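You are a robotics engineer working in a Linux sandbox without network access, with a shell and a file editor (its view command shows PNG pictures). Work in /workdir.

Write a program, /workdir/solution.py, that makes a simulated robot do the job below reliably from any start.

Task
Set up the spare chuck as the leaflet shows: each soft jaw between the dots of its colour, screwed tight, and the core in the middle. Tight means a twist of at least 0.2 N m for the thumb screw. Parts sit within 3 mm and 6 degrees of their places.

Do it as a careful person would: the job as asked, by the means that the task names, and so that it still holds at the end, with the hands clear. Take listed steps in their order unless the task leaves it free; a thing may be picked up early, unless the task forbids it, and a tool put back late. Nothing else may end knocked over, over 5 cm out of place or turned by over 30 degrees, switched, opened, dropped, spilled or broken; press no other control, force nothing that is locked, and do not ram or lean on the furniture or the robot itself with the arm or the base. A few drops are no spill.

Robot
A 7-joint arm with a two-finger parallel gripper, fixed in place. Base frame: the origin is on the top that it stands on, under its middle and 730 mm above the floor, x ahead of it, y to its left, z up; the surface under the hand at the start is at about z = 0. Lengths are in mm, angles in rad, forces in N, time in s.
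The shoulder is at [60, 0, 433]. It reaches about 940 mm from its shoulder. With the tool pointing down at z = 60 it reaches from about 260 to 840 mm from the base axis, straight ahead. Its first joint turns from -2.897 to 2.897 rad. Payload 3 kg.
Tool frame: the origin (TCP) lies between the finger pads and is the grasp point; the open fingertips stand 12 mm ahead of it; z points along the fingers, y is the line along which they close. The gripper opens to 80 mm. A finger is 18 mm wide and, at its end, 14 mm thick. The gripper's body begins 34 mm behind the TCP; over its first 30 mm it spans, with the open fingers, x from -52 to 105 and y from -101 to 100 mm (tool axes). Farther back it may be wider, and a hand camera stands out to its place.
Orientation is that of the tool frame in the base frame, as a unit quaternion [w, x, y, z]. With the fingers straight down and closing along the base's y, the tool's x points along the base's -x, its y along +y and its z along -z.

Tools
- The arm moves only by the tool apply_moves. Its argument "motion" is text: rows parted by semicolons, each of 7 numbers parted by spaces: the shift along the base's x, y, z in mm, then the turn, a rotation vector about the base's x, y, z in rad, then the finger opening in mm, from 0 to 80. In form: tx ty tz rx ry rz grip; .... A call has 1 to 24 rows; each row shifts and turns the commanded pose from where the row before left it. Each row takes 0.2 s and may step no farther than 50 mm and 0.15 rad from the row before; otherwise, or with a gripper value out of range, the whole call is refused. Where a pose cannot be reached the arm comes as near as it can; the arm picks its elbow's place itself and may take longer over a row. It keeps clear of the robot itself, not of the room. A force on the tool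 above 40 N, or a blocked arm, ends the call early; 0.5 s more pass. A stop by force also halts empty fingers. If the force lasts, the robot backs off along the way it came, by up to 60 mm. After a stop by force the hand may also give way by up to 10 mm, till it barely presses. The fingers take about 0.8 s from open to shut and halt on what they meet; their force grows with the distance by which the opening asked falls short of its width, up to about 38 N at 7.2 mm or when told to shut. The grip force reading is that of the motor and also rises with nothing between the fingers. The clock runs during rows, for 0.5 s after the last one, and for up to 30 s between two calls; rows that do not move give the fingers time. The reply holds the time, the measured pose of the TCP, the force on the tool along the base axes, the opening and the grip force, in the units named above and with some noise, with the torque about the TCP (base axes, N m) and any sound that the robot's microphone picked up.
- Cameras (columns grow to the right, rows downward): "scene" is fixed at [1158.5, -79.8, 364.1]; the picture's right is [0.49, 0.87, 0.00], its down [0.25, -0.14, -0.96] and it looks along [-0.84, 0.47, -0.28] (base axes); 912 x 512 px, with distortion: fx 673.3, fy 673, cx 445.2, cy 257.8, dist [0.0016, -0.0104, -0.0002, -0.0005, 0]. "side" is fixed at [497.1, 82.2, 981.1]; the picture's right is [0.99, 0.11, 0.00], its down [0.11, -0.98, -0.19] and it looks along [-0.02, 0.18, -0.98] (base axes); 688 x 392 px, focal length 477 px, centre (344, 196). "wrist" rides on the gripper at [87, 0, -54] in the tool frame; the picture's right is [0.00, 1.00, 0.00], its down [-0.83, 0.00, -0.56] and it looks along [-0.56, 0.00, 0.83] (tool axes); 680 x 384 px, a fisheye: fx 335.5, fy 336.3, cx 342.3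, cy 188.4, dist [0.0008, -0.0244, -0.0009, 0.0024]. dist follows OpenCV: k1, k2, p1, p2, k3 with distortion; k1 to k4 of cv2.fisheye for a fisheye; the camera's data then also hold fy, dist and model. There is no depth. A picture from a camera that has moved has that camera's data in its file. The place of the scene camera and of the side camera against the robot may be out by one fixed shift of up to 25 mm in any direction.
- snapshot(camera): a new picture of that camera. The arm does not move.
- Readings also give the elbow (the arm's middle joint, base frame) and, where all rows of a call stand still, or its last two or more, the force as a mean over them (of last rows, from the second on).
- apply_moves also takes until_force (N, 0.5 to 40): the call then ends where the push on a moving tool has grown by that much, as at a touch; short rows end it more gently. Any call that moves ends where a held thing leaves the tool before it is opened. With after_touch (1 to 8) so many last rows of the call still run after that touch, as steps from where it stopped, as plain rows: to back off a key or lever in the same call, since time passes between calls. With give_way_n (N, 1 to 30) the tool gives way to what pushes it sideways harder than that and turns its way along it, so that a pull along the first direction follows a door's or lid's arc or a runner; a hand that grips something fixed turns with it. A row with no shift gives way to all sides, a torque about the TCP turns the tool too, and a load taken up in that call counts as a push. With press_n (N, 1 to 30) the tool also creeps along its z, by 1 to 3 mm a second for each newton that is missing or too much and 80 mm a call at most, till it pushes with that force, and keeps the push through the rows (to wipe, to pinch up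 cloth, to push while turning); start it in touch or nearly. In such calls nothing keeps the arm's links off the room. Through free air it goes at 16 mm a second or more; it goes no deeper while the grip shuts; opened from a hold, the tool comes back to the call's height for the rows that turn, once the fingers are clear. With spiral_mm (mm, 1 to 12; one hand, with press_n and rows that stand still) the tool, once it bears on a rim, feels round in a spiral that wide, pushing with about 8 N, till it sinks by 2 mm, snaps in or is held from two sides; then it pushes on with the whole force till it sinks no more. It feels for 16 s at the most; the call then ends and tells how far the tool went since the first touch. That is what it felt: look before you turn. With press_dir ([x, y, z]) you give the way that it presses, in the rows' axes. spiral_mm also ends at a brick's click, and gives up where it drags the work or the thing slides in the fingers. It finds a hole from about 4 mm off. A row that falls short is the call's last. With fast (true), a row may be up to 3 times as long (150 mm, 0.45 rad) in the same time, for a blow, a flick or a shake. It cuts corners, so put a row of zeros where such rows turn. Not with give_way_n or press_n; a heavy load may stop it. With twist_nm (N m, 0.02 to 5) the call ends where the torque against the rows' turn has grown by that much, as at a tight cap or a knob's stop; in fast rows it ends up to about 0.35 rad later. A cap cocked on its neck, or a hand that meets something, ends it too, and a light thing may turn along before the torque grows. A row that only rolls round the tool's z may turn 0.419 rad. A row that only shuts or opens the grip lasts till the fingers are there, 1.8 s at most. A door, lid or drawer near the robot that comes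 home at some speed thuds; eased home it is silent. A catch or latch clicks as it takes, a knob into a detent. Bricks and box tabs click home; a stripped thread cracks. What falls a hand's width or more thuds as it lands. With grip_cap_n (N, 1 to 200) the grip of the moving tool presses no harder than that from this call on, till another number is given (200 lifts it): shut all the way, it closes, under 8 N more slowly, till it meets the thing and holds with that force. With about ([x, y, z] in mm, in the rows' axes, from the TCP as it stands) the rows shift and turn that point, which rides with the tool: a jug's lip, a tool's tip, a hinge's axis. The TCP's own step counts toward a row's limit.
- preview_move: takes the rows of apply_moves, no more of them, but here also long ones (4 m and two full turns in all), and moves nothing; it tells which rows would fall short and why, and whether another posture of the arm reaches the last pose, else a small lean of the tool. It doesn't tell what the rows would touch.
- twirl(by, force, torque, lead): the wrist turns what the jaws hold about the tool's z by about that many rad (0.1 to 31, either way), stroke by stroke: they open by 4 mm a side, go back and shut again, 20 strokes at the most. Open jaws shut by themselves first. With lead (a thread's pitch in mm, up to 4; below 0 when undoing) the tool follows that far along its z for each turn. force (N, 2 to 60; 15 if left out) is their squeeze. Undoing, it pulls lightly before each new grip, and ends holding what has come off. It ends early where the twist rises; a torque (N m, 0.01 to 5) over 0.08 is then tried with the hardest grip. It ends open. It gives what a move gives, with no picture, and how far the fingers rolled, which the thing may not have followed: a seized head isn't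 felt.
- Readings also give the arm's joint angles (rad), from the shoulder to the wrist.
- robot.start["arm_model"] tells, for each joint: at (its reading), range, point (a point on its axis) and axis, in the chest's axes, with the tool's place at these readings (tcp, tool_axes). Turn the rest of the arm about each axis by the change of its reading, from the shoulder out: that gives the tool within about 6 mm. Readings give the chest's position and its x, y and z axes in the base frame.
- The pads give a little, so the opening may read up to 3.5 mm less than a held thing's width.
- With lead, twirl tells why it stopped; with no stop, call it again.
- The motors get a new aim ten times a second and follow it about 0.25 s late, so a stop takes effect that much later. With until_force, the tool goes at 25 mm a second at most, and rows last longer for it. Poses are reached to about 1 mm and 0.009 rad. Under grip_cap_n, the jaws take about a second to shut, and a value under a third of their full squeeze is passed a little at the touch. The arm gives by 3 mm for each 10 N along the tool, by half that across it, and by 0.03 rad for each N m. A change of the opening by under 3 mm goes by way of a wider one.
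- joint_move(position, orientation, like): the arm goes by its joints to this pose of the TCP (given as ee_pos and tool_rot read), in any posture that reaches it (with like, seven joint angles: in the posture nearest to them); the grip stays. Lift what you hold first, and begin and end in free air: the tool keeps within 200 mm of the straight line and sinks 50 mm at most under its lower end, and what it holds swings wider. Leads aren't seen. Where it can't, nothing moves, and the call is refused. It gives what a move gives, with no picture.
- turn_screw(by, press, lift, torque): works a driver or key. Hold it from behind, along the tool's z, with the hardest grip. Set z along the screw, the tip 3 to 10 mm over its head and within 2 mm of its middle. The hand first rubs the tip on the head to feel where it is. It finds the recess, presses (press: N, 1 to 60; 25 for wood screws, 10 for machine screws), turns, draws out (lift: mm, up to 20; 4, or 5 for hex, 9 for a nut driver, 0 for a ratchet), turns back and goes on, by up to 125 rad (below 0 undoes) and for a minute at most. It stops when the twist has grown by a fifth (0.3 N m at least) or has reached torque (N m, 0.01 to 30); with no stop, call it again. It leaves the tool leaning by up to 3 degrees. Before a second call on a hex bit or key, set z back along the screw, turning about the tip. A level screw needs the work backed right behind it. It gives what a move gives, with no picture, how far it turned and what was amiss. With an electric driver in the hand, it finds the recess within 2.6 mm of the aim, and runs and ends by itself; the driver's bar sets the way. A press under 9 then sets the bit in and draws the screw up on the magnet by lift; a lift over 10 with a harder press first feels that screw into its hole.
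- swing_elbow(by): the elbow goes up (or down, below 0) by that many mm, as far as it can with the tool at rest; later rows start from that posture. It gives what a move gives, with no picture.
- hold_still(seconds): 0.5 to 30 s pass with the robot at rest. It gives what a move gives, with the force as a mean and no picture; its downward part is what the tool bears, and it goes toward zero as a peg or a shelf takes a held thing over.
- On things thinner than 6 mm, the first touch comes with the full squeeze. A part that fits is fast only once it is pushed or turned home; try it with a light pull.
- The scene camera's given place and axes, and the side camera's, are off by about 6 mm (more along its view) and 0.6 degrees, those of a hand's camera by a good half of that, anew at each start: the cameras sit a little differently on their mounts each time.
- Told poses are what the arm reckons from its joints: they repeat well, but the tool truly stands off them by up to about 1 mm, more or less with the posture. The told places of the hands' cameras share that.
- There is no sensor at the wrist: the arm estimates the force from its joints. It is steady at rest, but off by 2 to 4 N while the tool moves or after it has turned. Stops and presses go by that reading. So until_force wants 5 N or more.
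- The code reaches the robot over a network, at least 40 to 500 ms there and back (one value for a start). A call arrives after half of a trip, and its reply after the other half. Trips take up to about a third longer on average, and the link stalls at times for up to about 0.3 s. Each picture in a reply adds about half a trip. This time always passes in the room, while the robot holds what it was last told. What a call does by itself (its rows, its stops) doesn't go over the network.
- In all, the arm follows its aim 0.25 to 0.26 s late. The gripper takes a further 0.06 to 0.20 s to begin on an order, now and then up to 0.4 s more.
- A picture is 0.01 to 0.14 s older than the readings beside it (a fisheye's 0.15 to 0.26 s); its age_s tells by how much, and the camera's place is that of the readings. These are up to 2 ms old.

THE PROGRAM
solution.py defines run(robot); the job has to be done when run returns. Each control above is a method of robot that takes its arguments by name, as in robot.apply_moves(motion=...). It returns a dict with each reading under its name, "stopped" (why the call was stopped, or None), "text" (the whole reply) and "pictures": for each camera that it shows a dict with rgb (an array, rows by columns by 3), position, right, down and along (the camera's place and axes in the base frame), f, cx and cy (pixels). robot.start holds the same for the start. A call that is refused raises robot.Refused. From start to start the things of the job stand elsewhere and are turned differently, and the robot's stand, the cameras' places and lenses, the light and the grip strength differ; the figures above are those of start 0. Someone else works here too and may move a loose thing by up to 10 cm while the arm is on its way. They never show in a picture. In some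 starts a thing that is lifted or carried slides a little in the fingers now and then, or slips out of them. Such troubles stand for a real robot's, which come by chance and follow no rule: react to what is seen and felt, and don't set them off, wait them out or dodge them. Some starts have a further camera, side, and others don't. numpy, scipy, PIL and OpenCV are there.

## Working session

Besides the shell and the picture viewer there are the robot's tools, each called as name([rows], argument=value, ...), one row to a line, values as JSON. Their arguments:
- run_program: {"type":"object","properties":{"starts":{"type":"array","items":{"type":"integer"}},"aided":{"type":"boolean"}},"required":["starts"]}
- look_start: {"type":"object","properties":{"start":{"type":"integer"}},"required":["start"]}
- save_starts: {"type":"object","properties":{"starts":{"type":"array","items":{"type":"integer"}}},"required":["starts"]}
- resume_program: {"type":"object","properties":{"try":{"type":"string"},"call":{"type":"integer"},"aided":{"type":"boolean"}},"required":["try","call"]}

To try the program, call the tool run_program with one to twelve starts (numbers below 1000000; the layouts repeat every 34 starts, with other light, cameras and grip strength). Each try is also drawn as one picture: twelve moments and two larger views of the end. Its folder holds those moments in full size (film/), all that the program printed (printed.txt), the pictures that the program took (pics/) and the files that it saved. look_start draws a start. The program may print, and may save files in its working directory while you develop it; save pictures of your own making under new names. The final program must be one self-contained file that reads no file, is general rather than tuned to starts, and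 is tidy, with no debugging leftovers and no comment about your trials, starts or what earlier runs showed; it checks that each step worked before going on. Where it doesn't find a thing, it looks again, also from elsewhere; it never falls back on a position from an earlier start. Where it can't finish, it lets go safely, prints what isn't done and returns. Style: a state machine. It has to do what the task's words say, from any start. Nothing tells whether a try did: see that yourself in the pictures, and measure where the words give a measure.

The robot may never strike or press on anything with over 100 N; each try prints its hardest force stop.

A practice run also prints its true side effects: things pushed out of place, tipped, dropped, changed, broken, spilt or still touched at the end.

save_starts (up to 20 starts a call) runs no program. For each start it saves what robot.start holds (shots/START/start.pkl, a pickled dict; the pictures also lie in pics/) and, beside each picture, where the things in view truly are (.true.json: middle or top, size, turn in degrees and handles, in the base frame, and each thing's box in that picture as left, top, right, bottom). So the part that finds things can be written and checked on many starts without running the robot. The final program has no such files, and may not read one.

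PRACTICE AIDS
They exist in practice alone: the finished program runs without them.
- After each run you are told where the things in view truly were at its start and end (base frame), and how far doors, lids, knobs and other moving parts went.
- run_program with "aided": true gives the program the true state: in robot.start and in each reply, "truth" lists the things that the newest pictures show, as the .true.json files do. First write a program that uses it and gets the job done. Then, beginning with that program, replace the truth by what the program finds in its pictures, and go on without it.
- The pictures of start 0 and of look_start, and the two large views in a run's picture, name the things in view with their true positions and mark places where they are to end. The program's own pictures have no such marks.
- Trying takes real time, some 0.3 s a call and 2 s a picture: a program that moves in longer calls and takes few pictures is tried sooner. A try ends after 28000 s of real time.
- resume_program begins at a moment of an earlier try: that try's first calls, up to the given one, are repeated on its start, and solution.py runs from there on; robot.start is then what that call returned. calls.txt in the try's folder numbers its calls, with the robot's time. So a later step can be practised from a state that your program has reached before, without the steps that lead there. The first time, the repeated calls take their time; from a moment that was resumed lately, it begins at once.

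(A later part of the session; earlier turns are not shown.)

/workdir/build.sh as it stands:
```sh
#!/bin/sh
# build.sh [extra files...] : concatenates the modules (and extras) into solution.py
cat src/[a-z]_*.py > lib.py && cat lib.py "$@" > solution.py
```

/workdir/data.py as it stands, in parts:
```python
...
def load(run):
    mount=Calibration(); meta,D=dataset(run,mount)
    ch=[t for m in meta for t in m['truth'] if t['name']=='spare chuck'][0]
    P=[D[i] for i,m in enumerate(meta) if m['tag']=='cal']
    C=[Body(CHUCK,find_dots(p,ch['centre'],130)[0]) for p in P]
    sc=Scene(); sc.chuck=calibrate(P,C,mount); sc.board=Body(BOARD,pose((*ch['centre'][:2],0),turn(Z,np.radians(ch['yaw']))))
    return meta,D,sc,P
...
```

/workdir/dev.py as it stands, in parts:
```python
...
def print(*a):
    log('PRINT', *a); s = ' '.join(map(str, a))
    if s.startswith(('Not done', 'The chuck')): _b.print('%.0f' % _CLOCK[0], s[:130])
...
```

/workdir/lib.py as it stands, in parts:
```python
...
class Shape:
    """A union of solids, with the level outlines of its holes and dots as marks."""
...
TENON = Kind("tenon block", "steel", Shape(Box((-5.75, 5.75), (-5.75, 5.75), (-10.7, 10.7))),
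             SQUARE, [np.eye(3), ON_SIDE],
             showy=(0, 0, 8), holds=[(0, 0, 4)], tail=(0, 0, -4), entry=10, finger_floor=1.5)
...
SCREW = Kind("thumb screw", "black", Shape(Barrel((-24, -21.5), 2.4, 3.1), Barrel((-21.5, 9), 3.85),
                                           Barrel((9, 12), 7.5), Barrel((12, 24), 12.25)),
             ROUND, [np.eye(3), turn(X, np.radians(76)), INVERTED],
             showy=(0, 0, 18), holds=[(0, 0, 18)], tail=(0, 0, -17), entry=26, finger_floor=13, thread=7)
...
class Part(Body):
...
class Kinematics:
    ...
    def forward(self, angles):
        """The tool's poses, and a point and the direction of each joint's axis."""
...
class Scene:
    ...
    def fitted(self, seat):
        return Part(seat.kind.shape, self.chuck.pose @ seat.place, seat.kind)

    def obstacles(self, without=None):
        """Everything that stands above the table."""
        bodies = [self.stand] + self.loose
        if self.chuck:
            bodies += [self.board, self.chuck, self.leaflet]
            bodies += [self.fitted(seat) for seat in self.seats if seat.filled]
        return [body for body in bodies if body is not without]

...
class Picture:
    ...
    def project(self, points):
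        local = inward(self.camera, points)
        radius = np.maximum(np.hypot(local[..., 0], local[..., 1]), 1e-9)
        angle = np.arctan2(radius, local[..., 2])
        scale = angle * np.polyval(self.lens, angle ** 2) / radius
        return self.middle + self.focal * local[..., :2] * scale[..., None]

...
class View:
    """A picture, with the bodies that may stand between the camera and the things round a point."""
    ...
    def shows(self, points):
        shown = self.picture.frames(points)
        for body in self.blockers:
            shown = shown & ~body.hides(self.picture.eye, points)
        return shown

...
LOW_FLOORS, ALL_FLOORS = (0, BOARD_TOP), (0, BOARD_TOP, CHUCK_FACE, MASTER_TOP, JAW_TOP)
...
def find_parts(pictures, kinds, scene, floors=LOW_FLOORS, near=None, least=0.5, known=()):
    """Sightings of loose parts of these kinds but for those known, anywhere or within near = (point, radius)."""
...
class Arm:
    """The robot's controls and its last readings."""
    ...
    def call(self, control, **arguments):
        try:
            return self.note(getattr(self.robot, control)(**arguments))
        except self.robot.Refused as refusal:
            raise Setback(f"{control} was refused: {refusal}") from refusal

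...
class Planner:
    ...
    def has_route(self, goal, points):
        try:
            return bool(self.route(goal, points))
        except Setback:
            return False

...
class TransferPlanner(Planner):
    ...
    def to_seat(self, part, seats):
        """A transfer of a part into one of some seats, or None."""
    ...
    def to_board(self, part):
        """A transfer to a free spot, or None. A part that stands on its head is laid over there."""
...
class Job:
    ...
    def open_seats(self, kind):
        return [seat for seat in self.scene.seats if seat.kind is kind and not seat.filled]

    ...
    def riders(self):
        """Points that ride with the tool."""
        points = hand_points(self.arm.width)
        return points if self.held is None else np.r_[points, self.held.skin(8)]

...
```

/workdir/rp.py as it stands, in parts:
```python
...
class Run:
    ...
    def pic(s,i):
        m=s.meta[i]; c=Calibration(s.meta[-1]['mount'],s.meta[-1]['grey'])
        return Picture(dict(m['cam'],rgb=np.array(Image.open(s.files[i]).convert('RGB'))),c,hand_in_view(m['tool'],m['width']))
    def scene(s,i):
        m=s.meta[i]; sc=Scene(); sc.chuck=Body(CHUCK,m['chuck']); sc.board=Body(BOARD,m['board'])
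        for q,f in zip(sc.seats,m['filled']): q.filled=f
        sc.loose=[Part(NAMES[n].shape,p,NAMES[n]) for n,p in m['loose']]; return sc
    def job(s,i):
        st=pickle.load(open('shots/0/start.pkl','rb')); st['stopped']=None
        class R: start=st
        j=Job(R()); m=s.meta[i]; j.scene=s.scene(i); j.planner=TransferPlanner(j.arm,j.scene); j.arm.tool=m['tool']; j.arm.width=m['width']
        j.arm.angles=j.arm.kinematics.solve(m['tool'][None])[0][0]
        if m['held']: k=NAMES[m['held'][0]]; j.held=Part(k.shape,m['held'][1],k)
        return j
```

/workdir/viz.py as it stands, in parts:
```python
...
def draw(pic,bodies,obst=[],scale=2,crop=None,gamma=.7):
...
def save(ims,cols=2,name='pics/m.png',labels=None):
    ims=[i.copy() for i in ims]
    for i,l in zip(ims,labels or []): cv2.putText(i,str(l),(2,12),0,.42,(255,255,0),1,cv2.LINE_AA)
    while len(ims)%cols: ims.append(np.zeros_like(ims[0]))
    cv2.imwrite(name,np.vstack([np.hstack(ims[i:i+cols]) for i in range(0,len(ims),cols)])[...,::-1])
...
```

```bash
cd /workdir && grep -n "12[678]\.[0-9] s" runs/015_start9/calls.txt; python3 - <<'E'
import pickle,json
st=pickle.load(open('shots/9/start.pkl','rb')) if __import__('os').path.exists('shots/9/start.pkl') else pickle.load(open('shots/0/start.pkl','rb'))
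d={k:st[k] for k in ('arm_model','chest position')}
open('x1.py','w').write('''
MODEL=%r
np.set_printoptions(precision=2, suppress=True, linewidth=200)
def run(robot):
    robot.start.update(MODEL); a=Arm(robot); K=a.kinematics; q0=a.angles.copy(); print(q0,a.position)
    goal=np.array([0.3,0.71,0.03,1.82,0.62,1.33,-2.67])
    def jm(q,like=True):
        t=K.forward(q[None])[0][0]; k=dict(like=q.tolist()) if like else {}
        try: robot.joint_move; o=a.call('joint_move',position=t[:3,3].tolist(),orientation=np.roll(Rotation.from_matrix(t[:3,:3]).as_quat(),1).tolist(),**k); print('ok',q,a.angles); return True
        except Setback as s: print('no',q,str(s)[-60:]); return False
    print(K.forward(np.linspace(q0,goal,9))[0][:,:3,3].round())
    jm(goal) or jm((q0+goal)/2) and jm(goal) or [jm(q) for q in np.linspace(a.angles,goal,7)[1:]]
'''%json.loads(json.dumps(d,default=lambda o:o.tolist())))
E
./build.sh x1.py
```

```text
77:77 127.5 s joint_move
634:634 1127.1 s joint_move
635:635 1128.4 s hold_still
636:636 1128.7 s snapshot
```

resume_program(try="015_start9", call=77)

```text
start 9: the program ran to its end; ended at 134 s after 3 calls; force stops 0; side effects: soft tenon0 is still touched; picture: runs/016_start9/film.png
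truly, at the start (base frame, mm): depth stop middle [560.0, 446.0, 28.0], turned -178.0 degrees; tenon block middle [230.0, 139.0, 6.0], turned 139.0 degrees; red soft jaw middle [235.0, 348.0, 20.0], turned 90.0 degrees; tenon block middle [303.0, 444.0, 19.0], turned -64.0 degrees; yellow soft jaw middle [76.0, 360.0, 20.0], turned -91.0 degrees; tenon block middle [273.0, 263.0, 19.0], turned 115.0 degrees; blue soft jaw middle [318.0, 336.0, 20.0], turned -39.0 degrees; round mould core middle [740.0, 370.0, 35.0], turned 0.0 degrees; thumb screw middle [640.0, 250.0, 33.0], turned 0.0 degrees; thumb screw middle [705.0, 250.0, 33.0], turned 0.0 degrees; thumb screw middle [770.0, 250.0, 33.0], turned 0.0 degrees; spare chuck middle [470.0, 290.0, 35.0], turned 0.0 degrees; chuck kit board middle [470.0, 320.0, 21.0], turned 0.0 degrees
truly, at the end (base frame, mm): depth stop middle [471.0, 290.0, 52.0], turned 178.0 degrees; tenon block middle [503.0, 273.0, 140.0], turned -29.0 degrees; red soft jaw middle [235.0, 348.0, 20.0], turned 90.0 degrees; tenon block middle [303.0, 444.0, 19.0], turned -64.0 degrees; yellow soft jaw middle [76.0, 360.0, 20.0], turned -91.0 degrees; tenon block middle [273.0, 263.0, 19.0], turned 115.0 degrees; blue soft jaw middle [318.0, 336.0, 20.0], turned -39.0 degrees; round mould core middle [740.0, 370.0, 35.0], turned 0.0 degrees; thumb screw middle [640.0, 250.0, 33.0], turned 0.0 degrees; thumb screw middle [705.0, 250.0, 33.0], turned 0.0 degrees; thumb screw middle [770.0, 250.0, 33.0], turned 0.0 degrees; spare chuck middle [470.0, 290.0, 35.0], turned 0.0 degrees; chuck kit board middle [470.0, 320.0, 21.0], turned 0.0 degrees; chuck leaflet middle [470.0, 593.0, 133.0], turned 0.0 degrees
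[0.16 0.05 0.03 2.96 0.96 0.77 0.17] [257.4 104.6 160.3]
[[258. 104. 160.]
 [300. 127. 163.]
 [340. 150. 165.]
 [376. 172. 166.]
 [410. 193. 167.]
 [440. 214. 166.]
 [467. 233. 165.]
 [491. 251. 163.]
 [513. 267. 159.]]
no [ 0.3   0.71  0.03  1.82  0.62  1.33 -2.67] joint_move was refused: it found no way there; nothing moved
ok [ 0.23  0.38  0.03  2.39  0.79  1.05 -1.25] [ 0.18  0.38  0.07  2.39  0.78  1.04 -1.24]
ok [ 0.3   0.71  0.03  1.82  0.62  1.33 -2.67] [ 0.28  0.71  0.06  1.82  0.61  1.32 -2.66]
```

```bash
cd /workdir && export OMP_NUM_THREADS=1 OPENBLAS_NUM_THREADS=1 && for s in 0 15 26; do echo == $s; grep -h "  note" runs/015_start$s/log.txt | tr ';' '\n' | grep tenon | sed 's/.*tenon//' | awk '{print}' | tr -d '[]' | awk '{k=int($1/12)" "int($2/12)" "int($3/6)" "$4; n[k]++; l[k]=$0} END{for(k in n) printf "%s x%d;", l[k], n[k]; print ""}' | cut -c1-900; done; cat > t12.py <<'E'
from rp import *
ims=[];labels=[]
for run in ('015_start26','015_start0','015_start15'):
    r=Run(run); seen=[]
    for i,m in enumerate(r.meta):
        if m['tag']=='approach' and m['part'][0]=='tenon block' and r.meta[i+1]['tag']=='search' and len(seen)<4:
            pos=m['part'][1][:3,3]
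            if any(np.linalg.norm(pos-q)<15 for q in seen): continue
            seen.append(pos); p=r.pic(i); part=Part(TENON.shape,m['part'][1],TENON)
            ims.append(draw(p,[part],scale=2,crop=(p.project(part.position),80))); labels.append(f'{run[9:]} {i} {pos.round()}')
save(ims,4,labels=labels)
E
timeout 300 python3 t12.py
```

```text
== 0
 433. 251.  59. up1.0 q0.50 x1; 531. 492.   6. up0.0 q0.50 x1; 485. 279.  59. up1.0 q0.58 x2; 453. 194.  19. up1.0 q0.65 x2; 364. -67.   6. up0.0 q0.68 x1; 507. 183.  14. up0.0 q0.53 x1; 498. 491.   6. up0.0 q0.50 x1; 442. 236.  59. up1.0 q0.62 x1; 444. 187.  19. up1.0 q0.55 x3; 446. 329.  59. up1.0 q0.52 x1; 290. 485.  14. up0.0 q0.57 x1; 506. 175.  14. up0.0 q0.50 x2; 497. 179.  14. up0.0 q0.51 x2; 273.  64.   6. up0.0 q0.92 x1; 105. 333.  19. up1.0 q0.74 x1; 481. 192.  19. up1.0 q0.54 x1; 482. 228.  54. up0.0 q0.62 x1; 563. 481.  14. up0.0 q0.62 x1; 508. 480.  14. up0.0 q0.64 x1; 492. 228.  54. up0.0 q0.60 x1; 506. 195.  19. up1.0 q0.66 x2; 491. 227.  54. up0.0 q0.58 x1; 358. -41.  11. up1.0 q0.54 x1; 488. 187.  19. up1.0 q0.69 x11; 433. 145.  11. up1.0 q0.79 x5; 418. 245.  68. up0.0 q0.72 x1; 294. 237.  14. up0.0 q0.86 x12; 306. 236.  14. up0.0 q0.90 x1; 294. 139.   6. up0.0 q0.90 x1
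== 15
 340. 186.  14. up0.0 q0.56 x1; 503. 360.  54. up0.0 q0.53 x1; 696. 514.   6. up0.0 q0.56 x1; 186. -65.   6. up0.0 q0.59 x1; 223. -67.   6. up0.0 q0.59 x1; 170. -67.   6. up0.0 q0.63 x1; 210. -69.   6. up0.0 q0.66 x1; 453. 302.  54. up0.0 q0.54 x3; 452. 286.  54. up0.0 q0.55 x1; 305. 214.  19. up1.0 q0.54 x1; 392. 281.  54. up0.0 q0.52 x2; 482. 269.  68. up0.0 q0.50 x2; 326. 141.   6. up0.0 q0.50 x1;  75. 222.  19. up1.0 q0.77 x2; 859. 285.  14. up0.0 q0.53 x1; 320. 138.   6. up0.0 q0.91 x1; 405. 182.  14. up0.0 q0.68 x1; 413. 440.  19. up1.0 q0.70 x4; 487. 281.  54. up0.0 q0.52 x2; 857. 244.  14. up0.0 q0.51 x1; 454. 280.  59. up1.0 q0.65 x1; 483. 186.  14. up0.0 q0.71 x1; 224. -30.  11. up1.0 q0.51 x1; 201. -29.  11. up1.0 q0.55 x1; 163. -75.   6. up0.0 q0.58 x1; 295. 212.  14. up0.0 q0.88 x23; 409. 455.  14. up0.0 q0.65 x1; 418. 272.  68. up0.0 q0.53 x1; 143. -62.   6. up0.0 q0.54 x1;
== 26
 486. 279.  59. up1.0 q0.54 x1; 418. 259.  68. up0.0 q0.52 x4; 438. 272.  68. up0.0 q0.50 x1; 401. 150.  11. up1.0 q0.82 x1; 526. 273.  68. up0.0 q0.52 x3; 433. 219.  59. up1.0 q0.53 x1; 506. 175.  14. up0.0 q0.54 x2; 486. 357.  59. up1.0 q0.51 x1; 509. 238.  54. up0.0 q0.55 x1; -188.  374.    6. up0.0 q0.80 x1; 186. 140.  11. up1.0 q0.78 x1; 294. 144.   6. up0.0 q0.53 x1; 295. 211.  19. up1.0 q0.77 x8; 476. 259.  54. up0.0 q0.50 x1; -192.  222.    6. up0.0 q0.75 x1; 469. 308.  59. up1.0 q0.53 x1; 488. 282.  54. up0.0 q0.53 x1; 509. 255.  68. up0.0 q0.50 x1; 449. 288.  73. up1.0 q0.61 x1; 574. 181.  19. up1.0 q0.75 x14; 439. 235.  54. up0.0 q0.51 x1; 456. 270.  68. up0.0 q0.52 x1; -127.  343.   11. up1.0 q0.68 x1; -126.  218.   11. up1.0 q0.69 x1; -126.  324.   11. up1.0 q0.68 x1;Traceback (most recent call last):
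  File "/workdir/t12.py", line 6, in <module>
    if m['tag']=='approach' and m['part'][0]=='tenon block' and r.meta[i+1]['tag']=='search' and len(seen)<4:
                                                                ~~~~~~^^^^^
IndexError: list index out of range
```

View /workdir/pics/m.png

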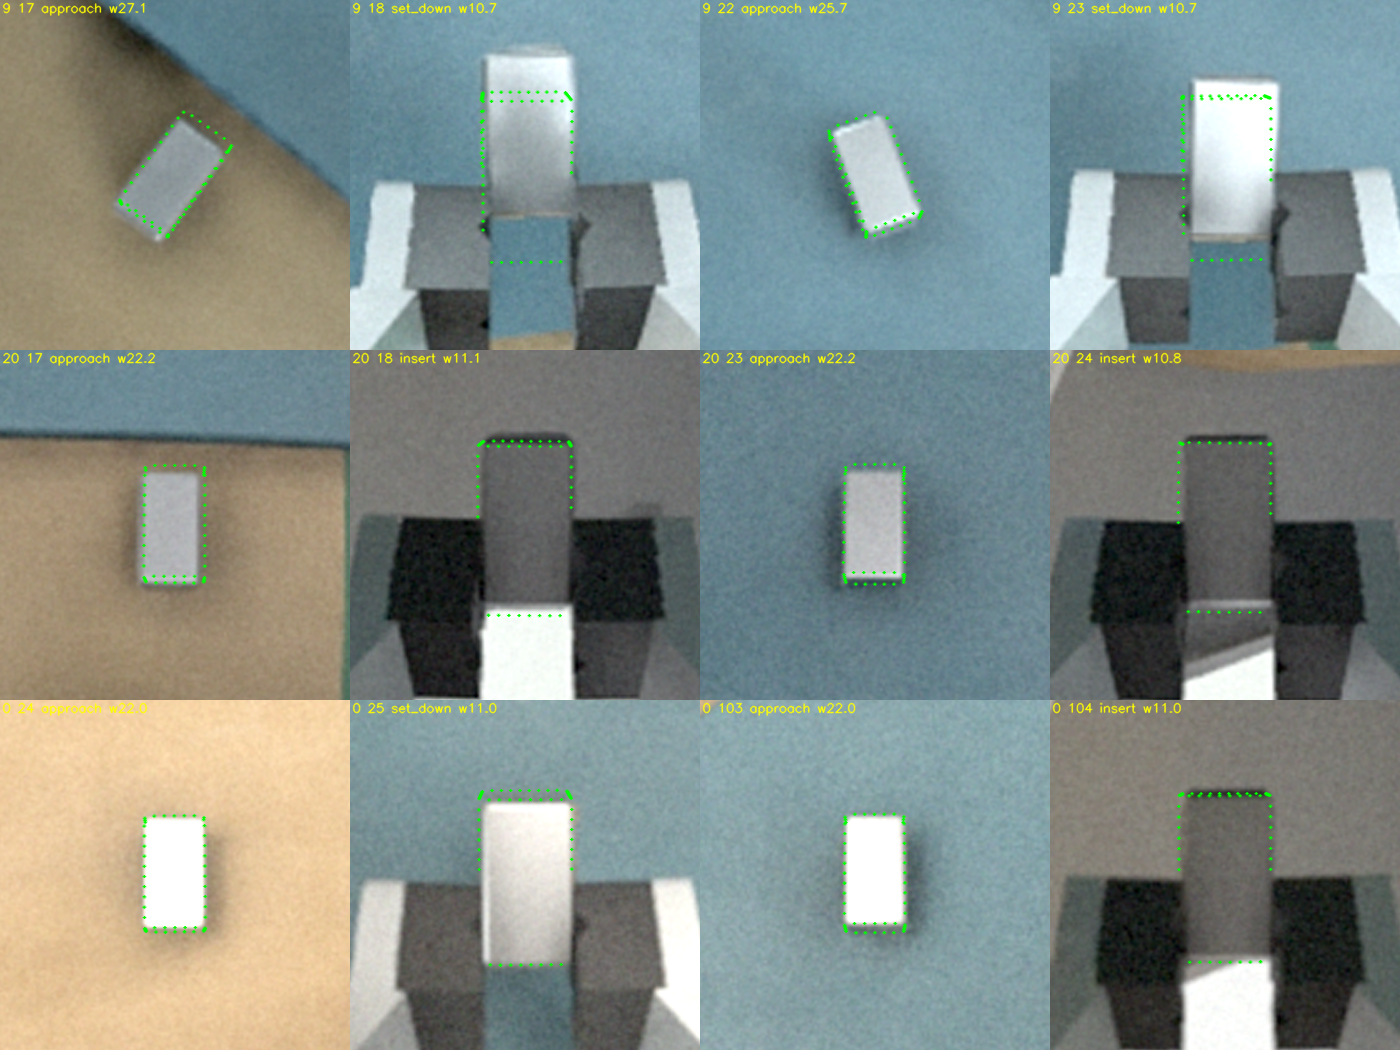

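```bash
cd /workdir && export OMP_NUM_THREADS=1 OPENBLAS_NUM_THREADS=1 && cat > t13.py <<'E'
from rp import *
import sys,time
def truths(r,i,name):
    out=[]
    for k in range(max(i-2,0),min(i+3,len(r.meta))):
        if k==i or r.meta[k]['held'] is None: out+=[t for t in r.meta[k]['truth'] or [] if t['name']==name]
    return out
def collect(run,kind,step=1):
    r=Run(run); out=[]
    ids=[i for i,m in enumerate(r.meta) if m['tag'] in('search','survey')]
    pairs=[]
    for i in ids:
        if i+1 in ids and r.meta[i]['tag']=='search':
            a,b=r.meta[i]['cam'],r.meta[i+1]['cam']
            ta=np.array(a['position'])+190*np.array(a['along']); tb=np.array(b['position'])+190*np.array(b['along'])
            if np.linalg.norm(ta-tb)<6: pairs.append((i,ta))
    for i,pt in pairs[::step]:
        sc=r.scene(i); sc.loose=[]
        for s in find_parts([r.pic(i),r.pic(i+1)],[kind],sc,ALL_FLOORS,near=(pt,130),least=.45):
            d=min([np.linalg.norm(s.part.position-t['centre']) for t in truths(r,i,kind.name)]+[99])
            out.append((run,i,s.part.pose,s.quality,d))
    return out
if __name__=='__main__':
    out=[]
    for run in sys.argv[2:]:
        t=time.time(); out+=collect('015_start'+run,TENON); print(run,len(out),time.time()-t,flush=True)
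    pickle.dump(out,open(sys.argv[1],'wb'))
E
timeout 550 python3 t13.py ten_a.pkl 0 9 4 20 & timeout 550 python3 t13.py ten_b.pkl 15 26 22; wait; cat > t14.py <<'E'
from rp import *
D=pickle.load(open('ten_a.pkl','rb'))+pickle.load(open('ten_b.pkl','rb')); R={}
print('true',np.sort([d[3] for d in D if d[4]<6]).round(2)); print('false',np.sort([d[3] for d in D if d[4]>=6]).round(2))
F=sorted([d for d in D if d[4]>=6],key=lambda d:-d[3]); ims=[];labels=[];seen=[]
for run,i,p,q,d in F:
    if any(np.linalg.norm(p[:3,3]-s)<8 for s in seen) or len(seen)>=20: continue
    seen.append(p[:3,3]); r=R.setdefault(run,Run(run)); part=Part(TENON.shape,p,TENON)
    for k in (i,i+1):
        pic=r.pic(k); ims.append(draw(pic,[part],scale=2,crop=(pic.project(part.position),45))); labels.append(f'{run[9:]} q{q:.2f}' if k==i else str(p[:3,3].round().astype(int)))
save(ims,8,labels=labels)
E
timeout 100 python3 t14.py
```

```text
15 78 32.607378005981445
0 112 74.03013324737549
26 150 48.029895067214966
22 151 0.603736400604248
9 357 49.434579849243164
4 376 14.048107624053955
20 385 2.983091354370117
true [0.56 0.6  0.64 0.64 0.65 0.68 0.68 0.68 0.69 0.7  0.7  0.71 0.72 0.72 0.73 0.74 0.75 0.75 0.75 0.75 0.76 0.76 0.76 0.77 0.77 0.77 0.77 0.78 0.78 0.78 0.79 0.79 0.79 0.8  0.81 0.81 0.81 0.82 0.82
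 0.82 0.83 0.83 0.83 0.83 0.83 0.83 0.83 0.83 0.83 0.83 0.84 0.84 0.84 0.84 0.84 0.84 0.84 0.84 0.84 0.84 0.84 0.84 0.85 0.85 0.85 0.85 0.86 0.86 0.87 0.87 0.87 0.87 0.87 0.87 0.87 0.87 0.88 0.88
 0.88 0.88 0.88 0.88 0.88 0.88 0.88 0.88 0.88 0.88 0.88 0.88 0.88 0.88 0.88 0.88 0.88 0.88 0.89 0.89 0.89 0.89 0.89 0.89 0.89 0.89 0.89 0.89 0.89 0.89 0.89 0.89 0.89 0.89 0.89 0.89 0.89 0.89 0.89
 0.9  0.9  0.9  0.9  0.9  0.9  0.9  0.9  0.91 0.92 0.92 0.92 0.92]
false [0.45 0.45 0.45 0.45 0.45 0.45 0.45 0.45 0.45 0.45 0.45 0.45 0.45 0.45 0.45 0.45 0.45 0.45 0.45 0.45 0.46 0.46 0.46 0.46 0.46 0.46 0.46 0.46 0.46 0.46 0.46 0.46 0.46 0.46 0.46 0.46 0.46 0.46 0.46
 0.46 0.46 0.46 0.46 0.46 0.46 0.46 0.46 0.46 0.46 0.46 0.46 0.46 0.46 0.46 0.46 0.46 0.46 0.46 0.46 0.46 0.46 0.47 0.47 0.47 0.47 0.47 0.47 0.47 0.47 0.47 0.47 0.47 0.47 0.47 0.47 0.47 0.47 0.47
 0.47 0.47 0.47 0.47 0.47 0.47 0.47 0.47 0.47 0.47 0.47 0.47 0.47 0.47 0.47 0.47 0.47 0.47 0.47 0.47 0.47 0.47 0.47 0.48 0.48 0.48 0.48 0.48 0.48 0.48 0.48 0.48 0.48 0.48 0.48 0.48 0.48 0.48 0.48
 0.48 0.48 0.48 0.48 0.48 0.48 0.48 0.48 0.48 0.48 0.48 0.48 0.48 0.48 0.48 0.48 0.48 0.48 0.48 0.48 0.48 0.48 0.48 0.48 0.49 0.49 0.49 0.49 0.49 0.49 0.49 0.49 0.49 0.49 0.49 0.49 0.49 0.49 0.49
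 0.49 0.49 0.49 0.49 0.49 0.49 0.49 0.49 0.49 0.49 0.49 0.49 0.49 0.49 0.49 0.49 0.49 0.49 0.49 0.49 0.49 0.49 0.49 0.49 0.49 0.49 0.49 0.49 0.5  0.5  0.5  0.5  0.5  0.5  0.5  0.5  0.5  0.5  0.5
 0.5  0.5  0.5  0.5  0.5  0.5  0.5  0.5  0.5  0.5  0.5  0.5  0.5  0.5  0.5  0.5  0.5  0.5  0.5  0.5  0.5  0.51 0.51 0.51 0.51 0.51 0.51 0.51 0.51 0.51 0.51 0.51 0.51 0.51 0.51 0.51 0.51 0.51 0.51
 0.51 0.51 0.51 0.51 0.51 0.51 0.51 0.51 0.52 0.52 0.52 0.52 0.52 0.52 0.52 0.52 0.52 0.52 0.52 0.52 0.53 0.53 0.53 0.53 0.53 0.53 0.53 0.53 0.53 0.53 0.53 0.53 0.53 0.53 0.53 0.54 0.54 0.54 0.54
 0.54 0.54 0.54 0.54 0.54 0.54 0.54 0.54 0.54 0.55 0.55 0.55 0.55 0.55 0.55 0.55 0.55 0.55 0.55 0.55 0.56 0.56 0.56 0.56 0.56 0.56 0.56 0.56 0.56 0.57 0.57 0.57 0.57 0.57 0.58 0.58 0.58 0.58 0.58
 0.58 0.59 0.59 0.59 0.59 0.59 0.59 0.59 0.59 0.6  0.6  0.6  0.6  0.6  0.6  0.61 0.61 0.61 0.61 0.61 0.61 0.61 0.61 0.61 0.61 0.61 0.62 0.62 0.62 0.62 0.62 0.62 0.62 0.63 0.63 0.64 0.64 0.64 0.64
 0.64 0.64 0.64 0.64 0.65 0.65 0.65 0.65 0.65 0.65 0.65 0.65 0.65 0.65 0.65 0.65 0.65 0.65 0.65 0.66 0.66 0.66 0.66 0.66 0.67 0.67 0.67 0.67 0.67 0.68 0.68 0.68 0.68 0.68 0.68 0.68 0.68 0.68 0.68
 0.68 0.68 0.69 0.69 0.69 0.69 0.69 0.69 0.69 0.7  0.7  0.7  0.71 0.71 0.72 0.73]
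```

View /workdir/pics/m.png

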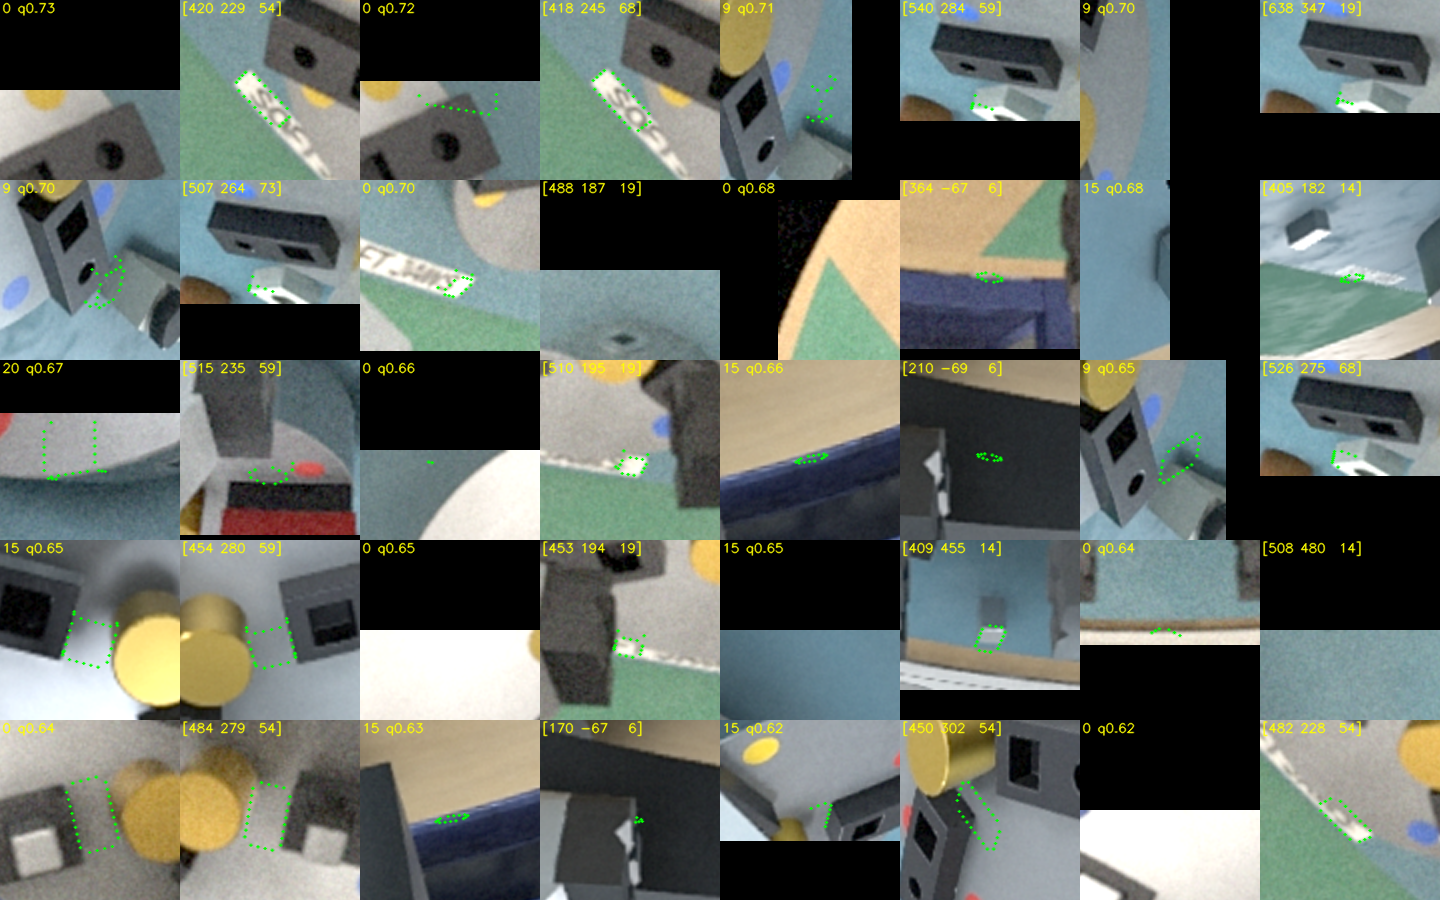

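```bash
cd /workdir && export OMP_NUM_THREADS=1 OPENBLAS_NUM_THREADS=1 && awk '$1>=140 && $1<=282' runs/015_start4/log.txt | grep -v "STATE\|joint_move" | cut -c1-150 | grep -v "^1[6-9]. \|^20. " | tail -48
```

```text
211     snap 28
211     TRUE in hand tenon block [-1.51  0.14 12.73] tilt 1
211   chuck [469.73 289.77   0.  ] moved [0.21 0.23 0.  ] 0.05 met 0.87
211   in hand [-2.06  0.   12.33] -> [-2.19 -0.1  12.59] turn [-0.   -0.14  0.  ]
214     apply_moves {'until_force': 10} [469.4 326.1  94.9] F [ 1.9 -1.5 -0.4] Tz -0.09 w 11.1  
214     apply_moves  [468.6 327.2  90.6] F [ 0.5 -2.8 -1.8] Tz 0.01 w 11.1  
215     apply_moves  [470.1 326.4  91. ] F [ 1.8 -0.1 -1. ] Tz -0.08 w 11.1  
216     apply_moves  [469.2 327.   90.9] F [ 1.1 -0.2 -1.6] Tz -0.07 w 11.1  
218     apply_moves {'until_force': 6} [470.3 327.5  78.4] F [ 0.5 -1.3  1.3] Tz 0.09 w 11.1  
219     apply_moves  [470.2 327.6  78.5] F [ 0.1 -1.5  2.3] Tz 0.13 w 20.1  
220     apply_moves  [470.2 330.7  98.3] F [ 0.7 -2.2 -1.7] Tz -0.03 w 20.1  
221     apply_moves  [469.7 338.6 142.7] F [-0.4 -3.2 -2. ] Tz -0.1 w 20.1  
226     snap 29
226   chuck [469.51 289.9    0.  ] moved [-0.22  0.13  0.  ] 0.02 met 0.72
226   seated tenon block at red () ('q0.62 s15', array([ 0.28, -0.48, -0.29]))
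226 PRINT tenon block at red: in place
226   plan tenon block [ 73.48 227.4   18.7 ] up 1.00 pitch 50 place 50 tenon block at yellow rise 2.5 open 25 $6.7 cpu 11.0
239     apply_moves  [470.7 324.5 152.5] F [ 0.2 -2.3 -4.6] Tz 0.37 w 25.1  
244     snap 30
246     apply_moves  [ 76.5 251.1  52.6] F [ 2.4  0.6 -0.7] Tz -0.25 w 25.1  
247     apply_moves  [ 75.5 252.   52.8] F [ 1.3 -0.4 -1.1] Tz -0.14 w 25.1  
247     apply_moves  [ 76.1 251.3  52.5] F [ 1.4  1.5 -1.9] Tz -0.14 w 25.1  
249     apply_moves {'until_force': 8} [ 73.1 227.7  32.6] F [-0.4 -2.2  2. ] Tz -0.01 w 25.1  
251     apply_moves  [ 73.2 227.8  32.7] F [-1.6 -2.   3.5] Tz 0.08 w 11.2  
251     apply_moves  [ 72.5 227.   35.6] F [-1.5 -2.5 -1.5] Tz 0.06 w 11.2  
253     apply_moves  [ 78.8 265.   69.4] F [-1.6 -4.8  0.4] Tz 0.0 w 11.2  
260     snap 31
260     TRUE in hand tenon block [-10.18   0.09   9.02] tilt 0
260   chuck [469.62 290.25   0.  ] moved [0.1  0.35 0.  ] -0.09 met 0.85
260 PRINT the tenon block has slid in the fingers
263   in hand [-10.29  -0.     9.36] -> [-18.47   0.62  12.18] turn [ -0.   -11.51   0.  ]
265     apply_moves {'until_force': 10} [437.8 269.3 104. ] F [-0.3 -0.6  1.2] Tz 0.05 w 11.2  
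266     apply_moves  [438.7 270.2 100.7] F [ 0.3 -1.9  0.1] Tz 0.04 w 11.2  
267     apply_moves  [438.2 269.5  99.5] F [ 1.4 -0.9 -1.5] Tz 0.11 w 11.2  
267     apply_moves  [437.2 270.  100.4] F [-0.4 -0.2 -0.9] Tz 0.08 w 11.2  
269     apply_moves {'until_force': 6} [438.3 270.6  89.8] F [-1.7  0.7  1.1] Tz -0.13 w 11.2  
270     apply_moves  [438.3 270.6  89.8] F [-1.3  0.9  1. ] Tz -0.07 w 20.2  
271     apply_moves  [447.2 254.8  99.1] F [-1.2 -0.4 -0.5] Tz -0.34 w 20.2  
272     apply_moves  [466.5 220.  120.8] F [-0.3 -0.3 -0.5] Tz -0.13 w 20.2  
276     snap 32
276   chuck [469.52 289.67   0.  ] moved [-0.09 -0.58  0.  ] 0.1 met 0.70
276   seated tenon block at yellow () None
280     snap 33
280   chuck [469.76 289.64   0.  ] moved [ 0.23 -0.04  0.  ] -0.07 met 0.77
280   seated tenon block at yellow () ('q0.62 s15', array([-0.17,  0.72, -0.25]))
280 PRINT tenon block at yellow: in place
280   plan red soft jaw [234.85 347.45  19.75] up 1.00 pitch 0 place 0 red soft jaw rise 0 open 36 $1.4 cpu 0.8
282     apply_moves  [437.4 273.2 152.1] F [-1.4  0.6  2.1] Tz -0.09 w 36.3  
```

```bash
cd /workdir && export OMP_NUM_THREADS=1 OPENBLAS_NUM_THREADS=1 && cat > t12.py <<'E'
from rp import *
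r=Run('015_start4'); ims=[];labels=[]
def add(i,part,h=60,sc=2.5,at=None):
    p=r.pic(i); ims.append(draw(p,[part] if part else [],scale=sc,crop=(p.project(part.position if at is None else at),h))); labels.append(f'{i} {r.meta[i]["tag"]}')
m=r.meta[31]; add(31,Part(Shape(*TENON.shape.solids),m['tool']@m['held'][1],TENON))
for i in (32,33):
    s=r.scene(i); add(i,s.fitted(s.steps[1][1])); print([(t['centre'],t['tilt'],t['yaw']) for t in r.meta[i]['truth'] if t['name']=='tenon block'])
add(29,s.fitted(s.steps[1][0]))
n=0
for i in range(34,len(r.meta)):
    p=r.pic(i); at=np.array([454,245,56.])
    if n<8 and i%3==0 and View(p,r.scene(i).obstacles()).shows(at+5*Z) and np.linalg.norm(p.eye-at)<260: add(i,None,at=at); n+=1
save(ims,4,labels=labels)
E
timeout 300 python3 t12.py
```

```text
[([470.0, 327.0, 63.0], 0, -90.0), ([502.0, 271.0, 63.0], 0, 150.0), ([440.0, 268.0, 67.0], 65, 30.0)]
[([470.0, 327.0, 63.0], 0, -90.0), ([502.0, 271.0, 63.0], 0, 150.0), ([440.0, 268.0, 67.0], 65, 30.0)]
```

View /workdir/pics/m.png

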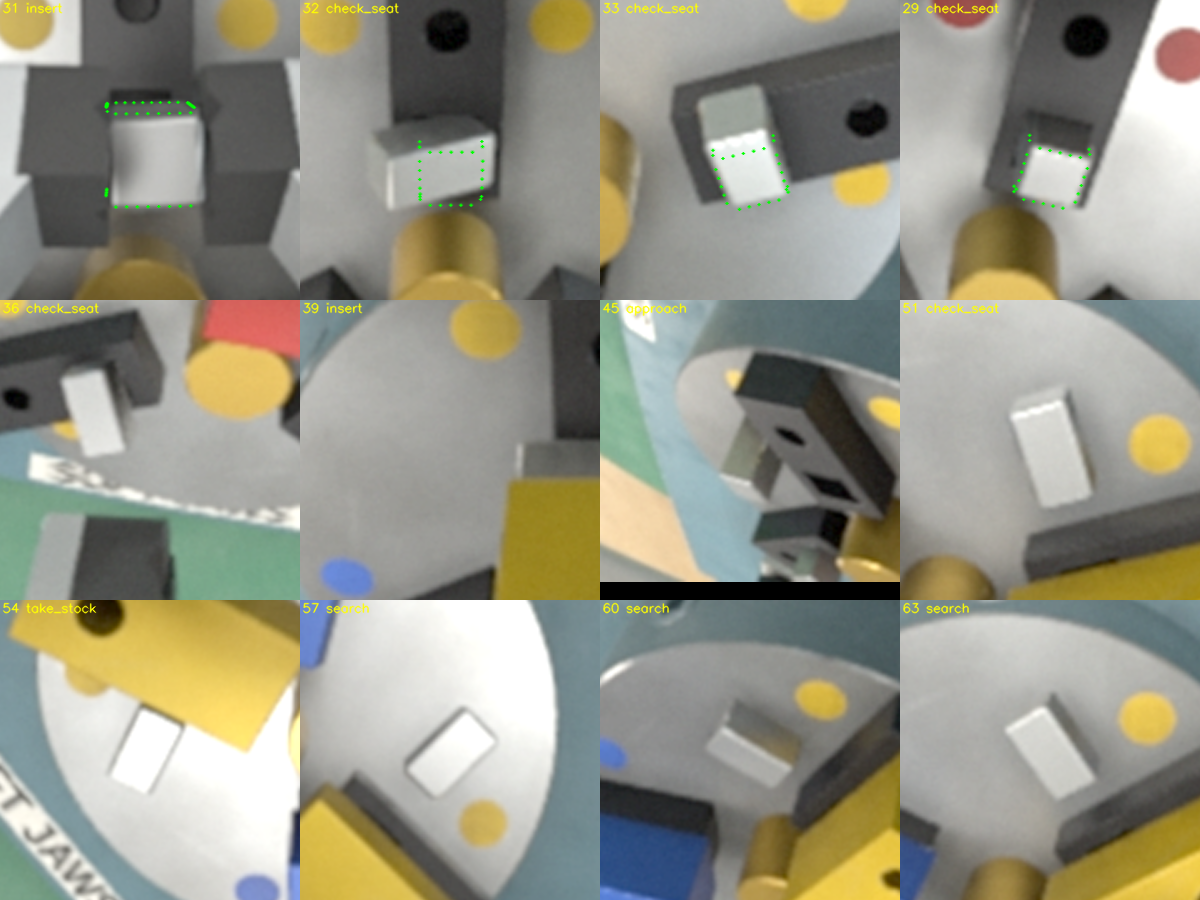

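```bash
cd /workdir && export OMP_NUM_THREADS=1 OPENBLAS_NUM_THREADS=1 && for s in 1 13 22; do echo == $s; tail -22 runs/015_start$s/log.txt | grep -v seated | cut -c1-170 | tail -13; done; cat > t12.py <<'E'
from rp import *
for s in (1,13,22):
    r=Run(f'015_start{s}'); i=len(r.meta)-1; j=r.job(i); print(s,j.arm.angles,[(p.kind.name,p.position) for p in j.scene.loose])
    for part in j.scene.loose:
        if part.kind is SCREW:
            t=j.planner.to_seat(part,j.open_seats(SCREW)) or j.planner.to_board(part); print(t and (t.price,j.planner.has_route(t.approach,j.riders())))
E
timeout 300 python3 t12.py
```

```text
== 1
903     apply_moves  [352.9 429.8 146. ] F [-2.9 -4.   5. ] Tz -0.85 w 38.4  
905     snap 50
905   chuck [291.69 430.82   0.  ] moved [-0.49  1.34  0.  ] -0.29 met 0.59
905 PRINT thumb screw at red: tight
905 STATE choose
905 PRINT choose: no way to take the thumb screw as it was seen
905 STATE search
905 PRINT search: no thumb screw is to be found
905 STATE park
924     apply_moves  [352.9 429.8 145.9] F [-0.9 -3.1  3.1] Tz -0.82 w 47.3  
926     apply_moves  [350.7 431.3 196.6] F [ 0.8 -2.7  4.4] Tz -0.86 w 47.3  
927     apply_moves  [350.8 431.3 196.6] F [ 1.3 -2.6  4.6] Tz -0.83 w 47.3  
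927 PRINT Not done: thumb screw at yellow, core
== 13
909     apply_moves  [522.9 258.5 144.5] F [-11.1  -2.6   3.7] Tz -0.27 w 38.0  
910     snap 55
910   chuck [469.01 289.2    0.  ] moved [-0.57 -0.54  0.  ] -0.04 met 0.63
910 PRINT thumb screw at blue: tight
910 STATE choose
910 PRINT choose: no way to take the thumb screw as it was seen
910 STATE search
910 PRINT search: no thumb screw is to be found
910 STATE park
938     apply_moves  [522.8 258.6 144.7] F [-9.8 -2.   4.1] Tz -0.25 w 47.0  
940     apply_moves  [522.  261.  179.3] F [-10.4  -3.2   3.1] Tz -0.2 w 47.0  
942     apply_moves  [521.5 261.  259.5] F [-10.   -2.1   4.2] Tz -0.22 w 47.0  
942 PRINT Not done: thumb screw at red, core
== 22
603     snap 50
603   chuck [570.2  89.9   0. ] moved [-0.05  0.02  0.  ] -0.02 met 0.64
603 PRINT thumb screw at blue: tight
603 STATE choose
603 PRINT choose: no way to take the thumb screw as it was seen
603 PRINT choose: no way to take the thumb screw as it was seen
603 STATE search
603 PRINT search: no thumb screw is to be found
603 STATE park
626     apply_moves  [623.2  59.3 151.8] F [-1.  12.   3.2] Tz -0.49 w 47.3  
627     apply_moves  [622.8  59.5 201.9] F [-0.2 12.1  2. ] Tz -0.64 w 47.3  
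628     apply_moves  [622.5  59.4 259.9] F [-1.  12.6  2.3] Tz -0.75 w 47.3  
628 PRINT Not done: thumb screw at red, thumb screw at yellow, core
1 [ 0.97  0.46  0.    2.3  -0.02  0.38 -3.35] [('thumb screw', array([268.29, 193.24,  33.  ])), ('core', array([371.18, 160.37,  34.5 ]))]
(np.float64(1.9730765143671447), True)
13 [ 0.48  0.48  0.03  2.27 -0.02  0.39 -3.36] [('thumb screw', array([850.17, 226.62,  32.  ])), ('core', array([739.91, 370.01,  34.5 ]))]
(np.float64(4.217738914374819), True)
22 [ 0.04  0.53  0.06  2.14 -0.07  0.47 -3.38] [('thumb screw', array([740.35,  50.28,  33.  ])), ('thumb screw', array([870.6 ,  49.98,  33.  ])), ('core', array([827.54, 161.  ,  34.5 ]))]
(np.float64(0.24008116726824652), True)
(np.float64(1.6983462706141732), True)
```

```bash
cd /workdir && awk '$1>=420 && $1<=603' runs/015_start22/log.txt | grep -v "seated\|snap" | cut -c1-200 | tail -32; ls runs/015_start22/film | head -20
```

```text
425     apply_moves  [623.9  59.3 130. ] F [ 0.  -2.5 -0.7] Tz -0.13 w 38.5  
426     apply_moves  [623.4  59.2 128.7] F [ 0.2 -3.5 -1.6] Tz -0.05 w 38.5  
427     apply_moves  [623.2  59.9 130.6] F [ 0.9 -2.7 -0.9] Tz -0.09 w 38.5  
428     apply_moves {'until_force': 8} [623.1  59.1 109.7] F [-1.6  1.6  0.6] Tz -0.09 w 38.5  
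492     twirl {'by': 18, 'force': 15, 'torque': 0.32, 'lead': 1.25} [622.9  58.8 107.6] F [0.  5.6 1.3] Tz -0.28 w 38.7  
492     apply_moves  [622.9  58.8 107.6] F [0.  5.5 1.3] Tz -0.34 w 38.7  
494     apply_moves  [623.2  59.1 127.5] F [-0.4  6.   0.8] Tz -0.35 w 38.7  
498     apply_moves  [622.9  59.4 167.5] F [ 0.   1.4 -1. ] Tz -0.15 w 38.7  
499   chuck [570.31  89.67   0.  ] moved [-0.23 -0.43  0.  ] -0.03 met 0.65
501     apply_moves  [622.8  58.5 125.5] F [-0.9  2.4  0.7] Tz 0.02 w 38.7  
502     apply_moves  [623.9  58.8 125.7] F [-0.8  2.4  0.4] Tz -0.06 w 38.7  
503     apply_moves  [622.2  59.  124.3] F [ 0.1  2.8 -0.6] Tz -0.08 w 38.7  
504     apply_moves {'until_force': 8} [623.2  59.2 105.9] F [ 0.1 -0.7  0.2] Tz 0.1 w 38.7  
566     twirl {'by': 18, 'force': 15, 'torque': 0.32, 'lead': 1.25} [623.1  58.8 104.2] F [-1.3  3.8  2. ] Tz -0.03 w 38.7  
567     apply_moves  [623.1  58.8 104.2] F [-1.2  3.8  2.1] Tz -0.03 w 38.7  
568     apply_moves  [622.3  58.2 123.8] F [-1.7  3.5  1.6] Tz -0.27 w 38.7  
573     apply_moves  [623.   57.9 168.3] F [-1.5  0.2  0.4] Tz 0.01 w 38.7  
574   chuck [570.25  89.87   0.  ] moved [-0.06  0.2   0.  ] -0.05 met 0.69
576     apply_moves  [622.9  59.  123.2] F [-0.8 -0.9  1.3] Tz 0.13 w 38.7  
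577     apply_moves {'until_force': 8} [623.   59.9 103.5] F [ 0.7  0.4 -2.2] Tz 0.01 w 38.7  
595     twirl {'by': 18, 'force': 15, 'torque': 0.32, 'lead': 1.25} [622.8  59.  103.4] F [-1.4  9.7  3.1] Tz -0.37 w 38.5  the twist at the wrist rose to the torque asked for
596     apply_moves  [622.8  59.  103.4] F [-1.4  9.8  3. ] Tz -0.4 w 38.5  
597     apply_moves  [623.   59.2 123.1] F [ 0.1 10.2  1.3] Tz -0.45 w 38.5  
602     apply_moves  [622.2  58.6 151.7] F [-1.1 11.6  2.8] Tz -0.52 w 38.5  
603   chuck [570.2  89.9   0. ] moved [-0.05  0.02  0.  ] -0.02 met 0.64
603 PRINT thumb screw at blue: tight
603 STATE choose
603 PRINT choose: no way to take the thumb screw as it was seen
603 PRINT choose: no way to take the thumb screw as it was seen
603 STATE search
603 PRINT search: no thumb screw is to be found
603 STATE park
00_0s.png
01_22s.png
02_48s.png
03_81s.png
04_106s.png
05_137s.png
06_185s.png
07_230s.png
08_287s.png
09_356s.png
10_492s.png
11_628s.png
```

```bash
cd /workdir && python3 -c "
from PIL import Image
import glob
ims=[Image.open(sorted(glob.glob(f'runs/015_start{s}/film/*'))[k]).convert('RGB') for s,k in ((22,-4),(1,-4))]
print([i.size for i in ims])
w=700; ims=[i.resize((w,int(i.height*w/i.width))) for i in ims]
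m=Image.new('RGB',(2*w,ims[0].height)); [m.paste(i,(k*w,0)) for k,i in enumerate(ims)]; m.save('pics/m.png')"
```

```text
[(640, 400), (640, 400)]
```

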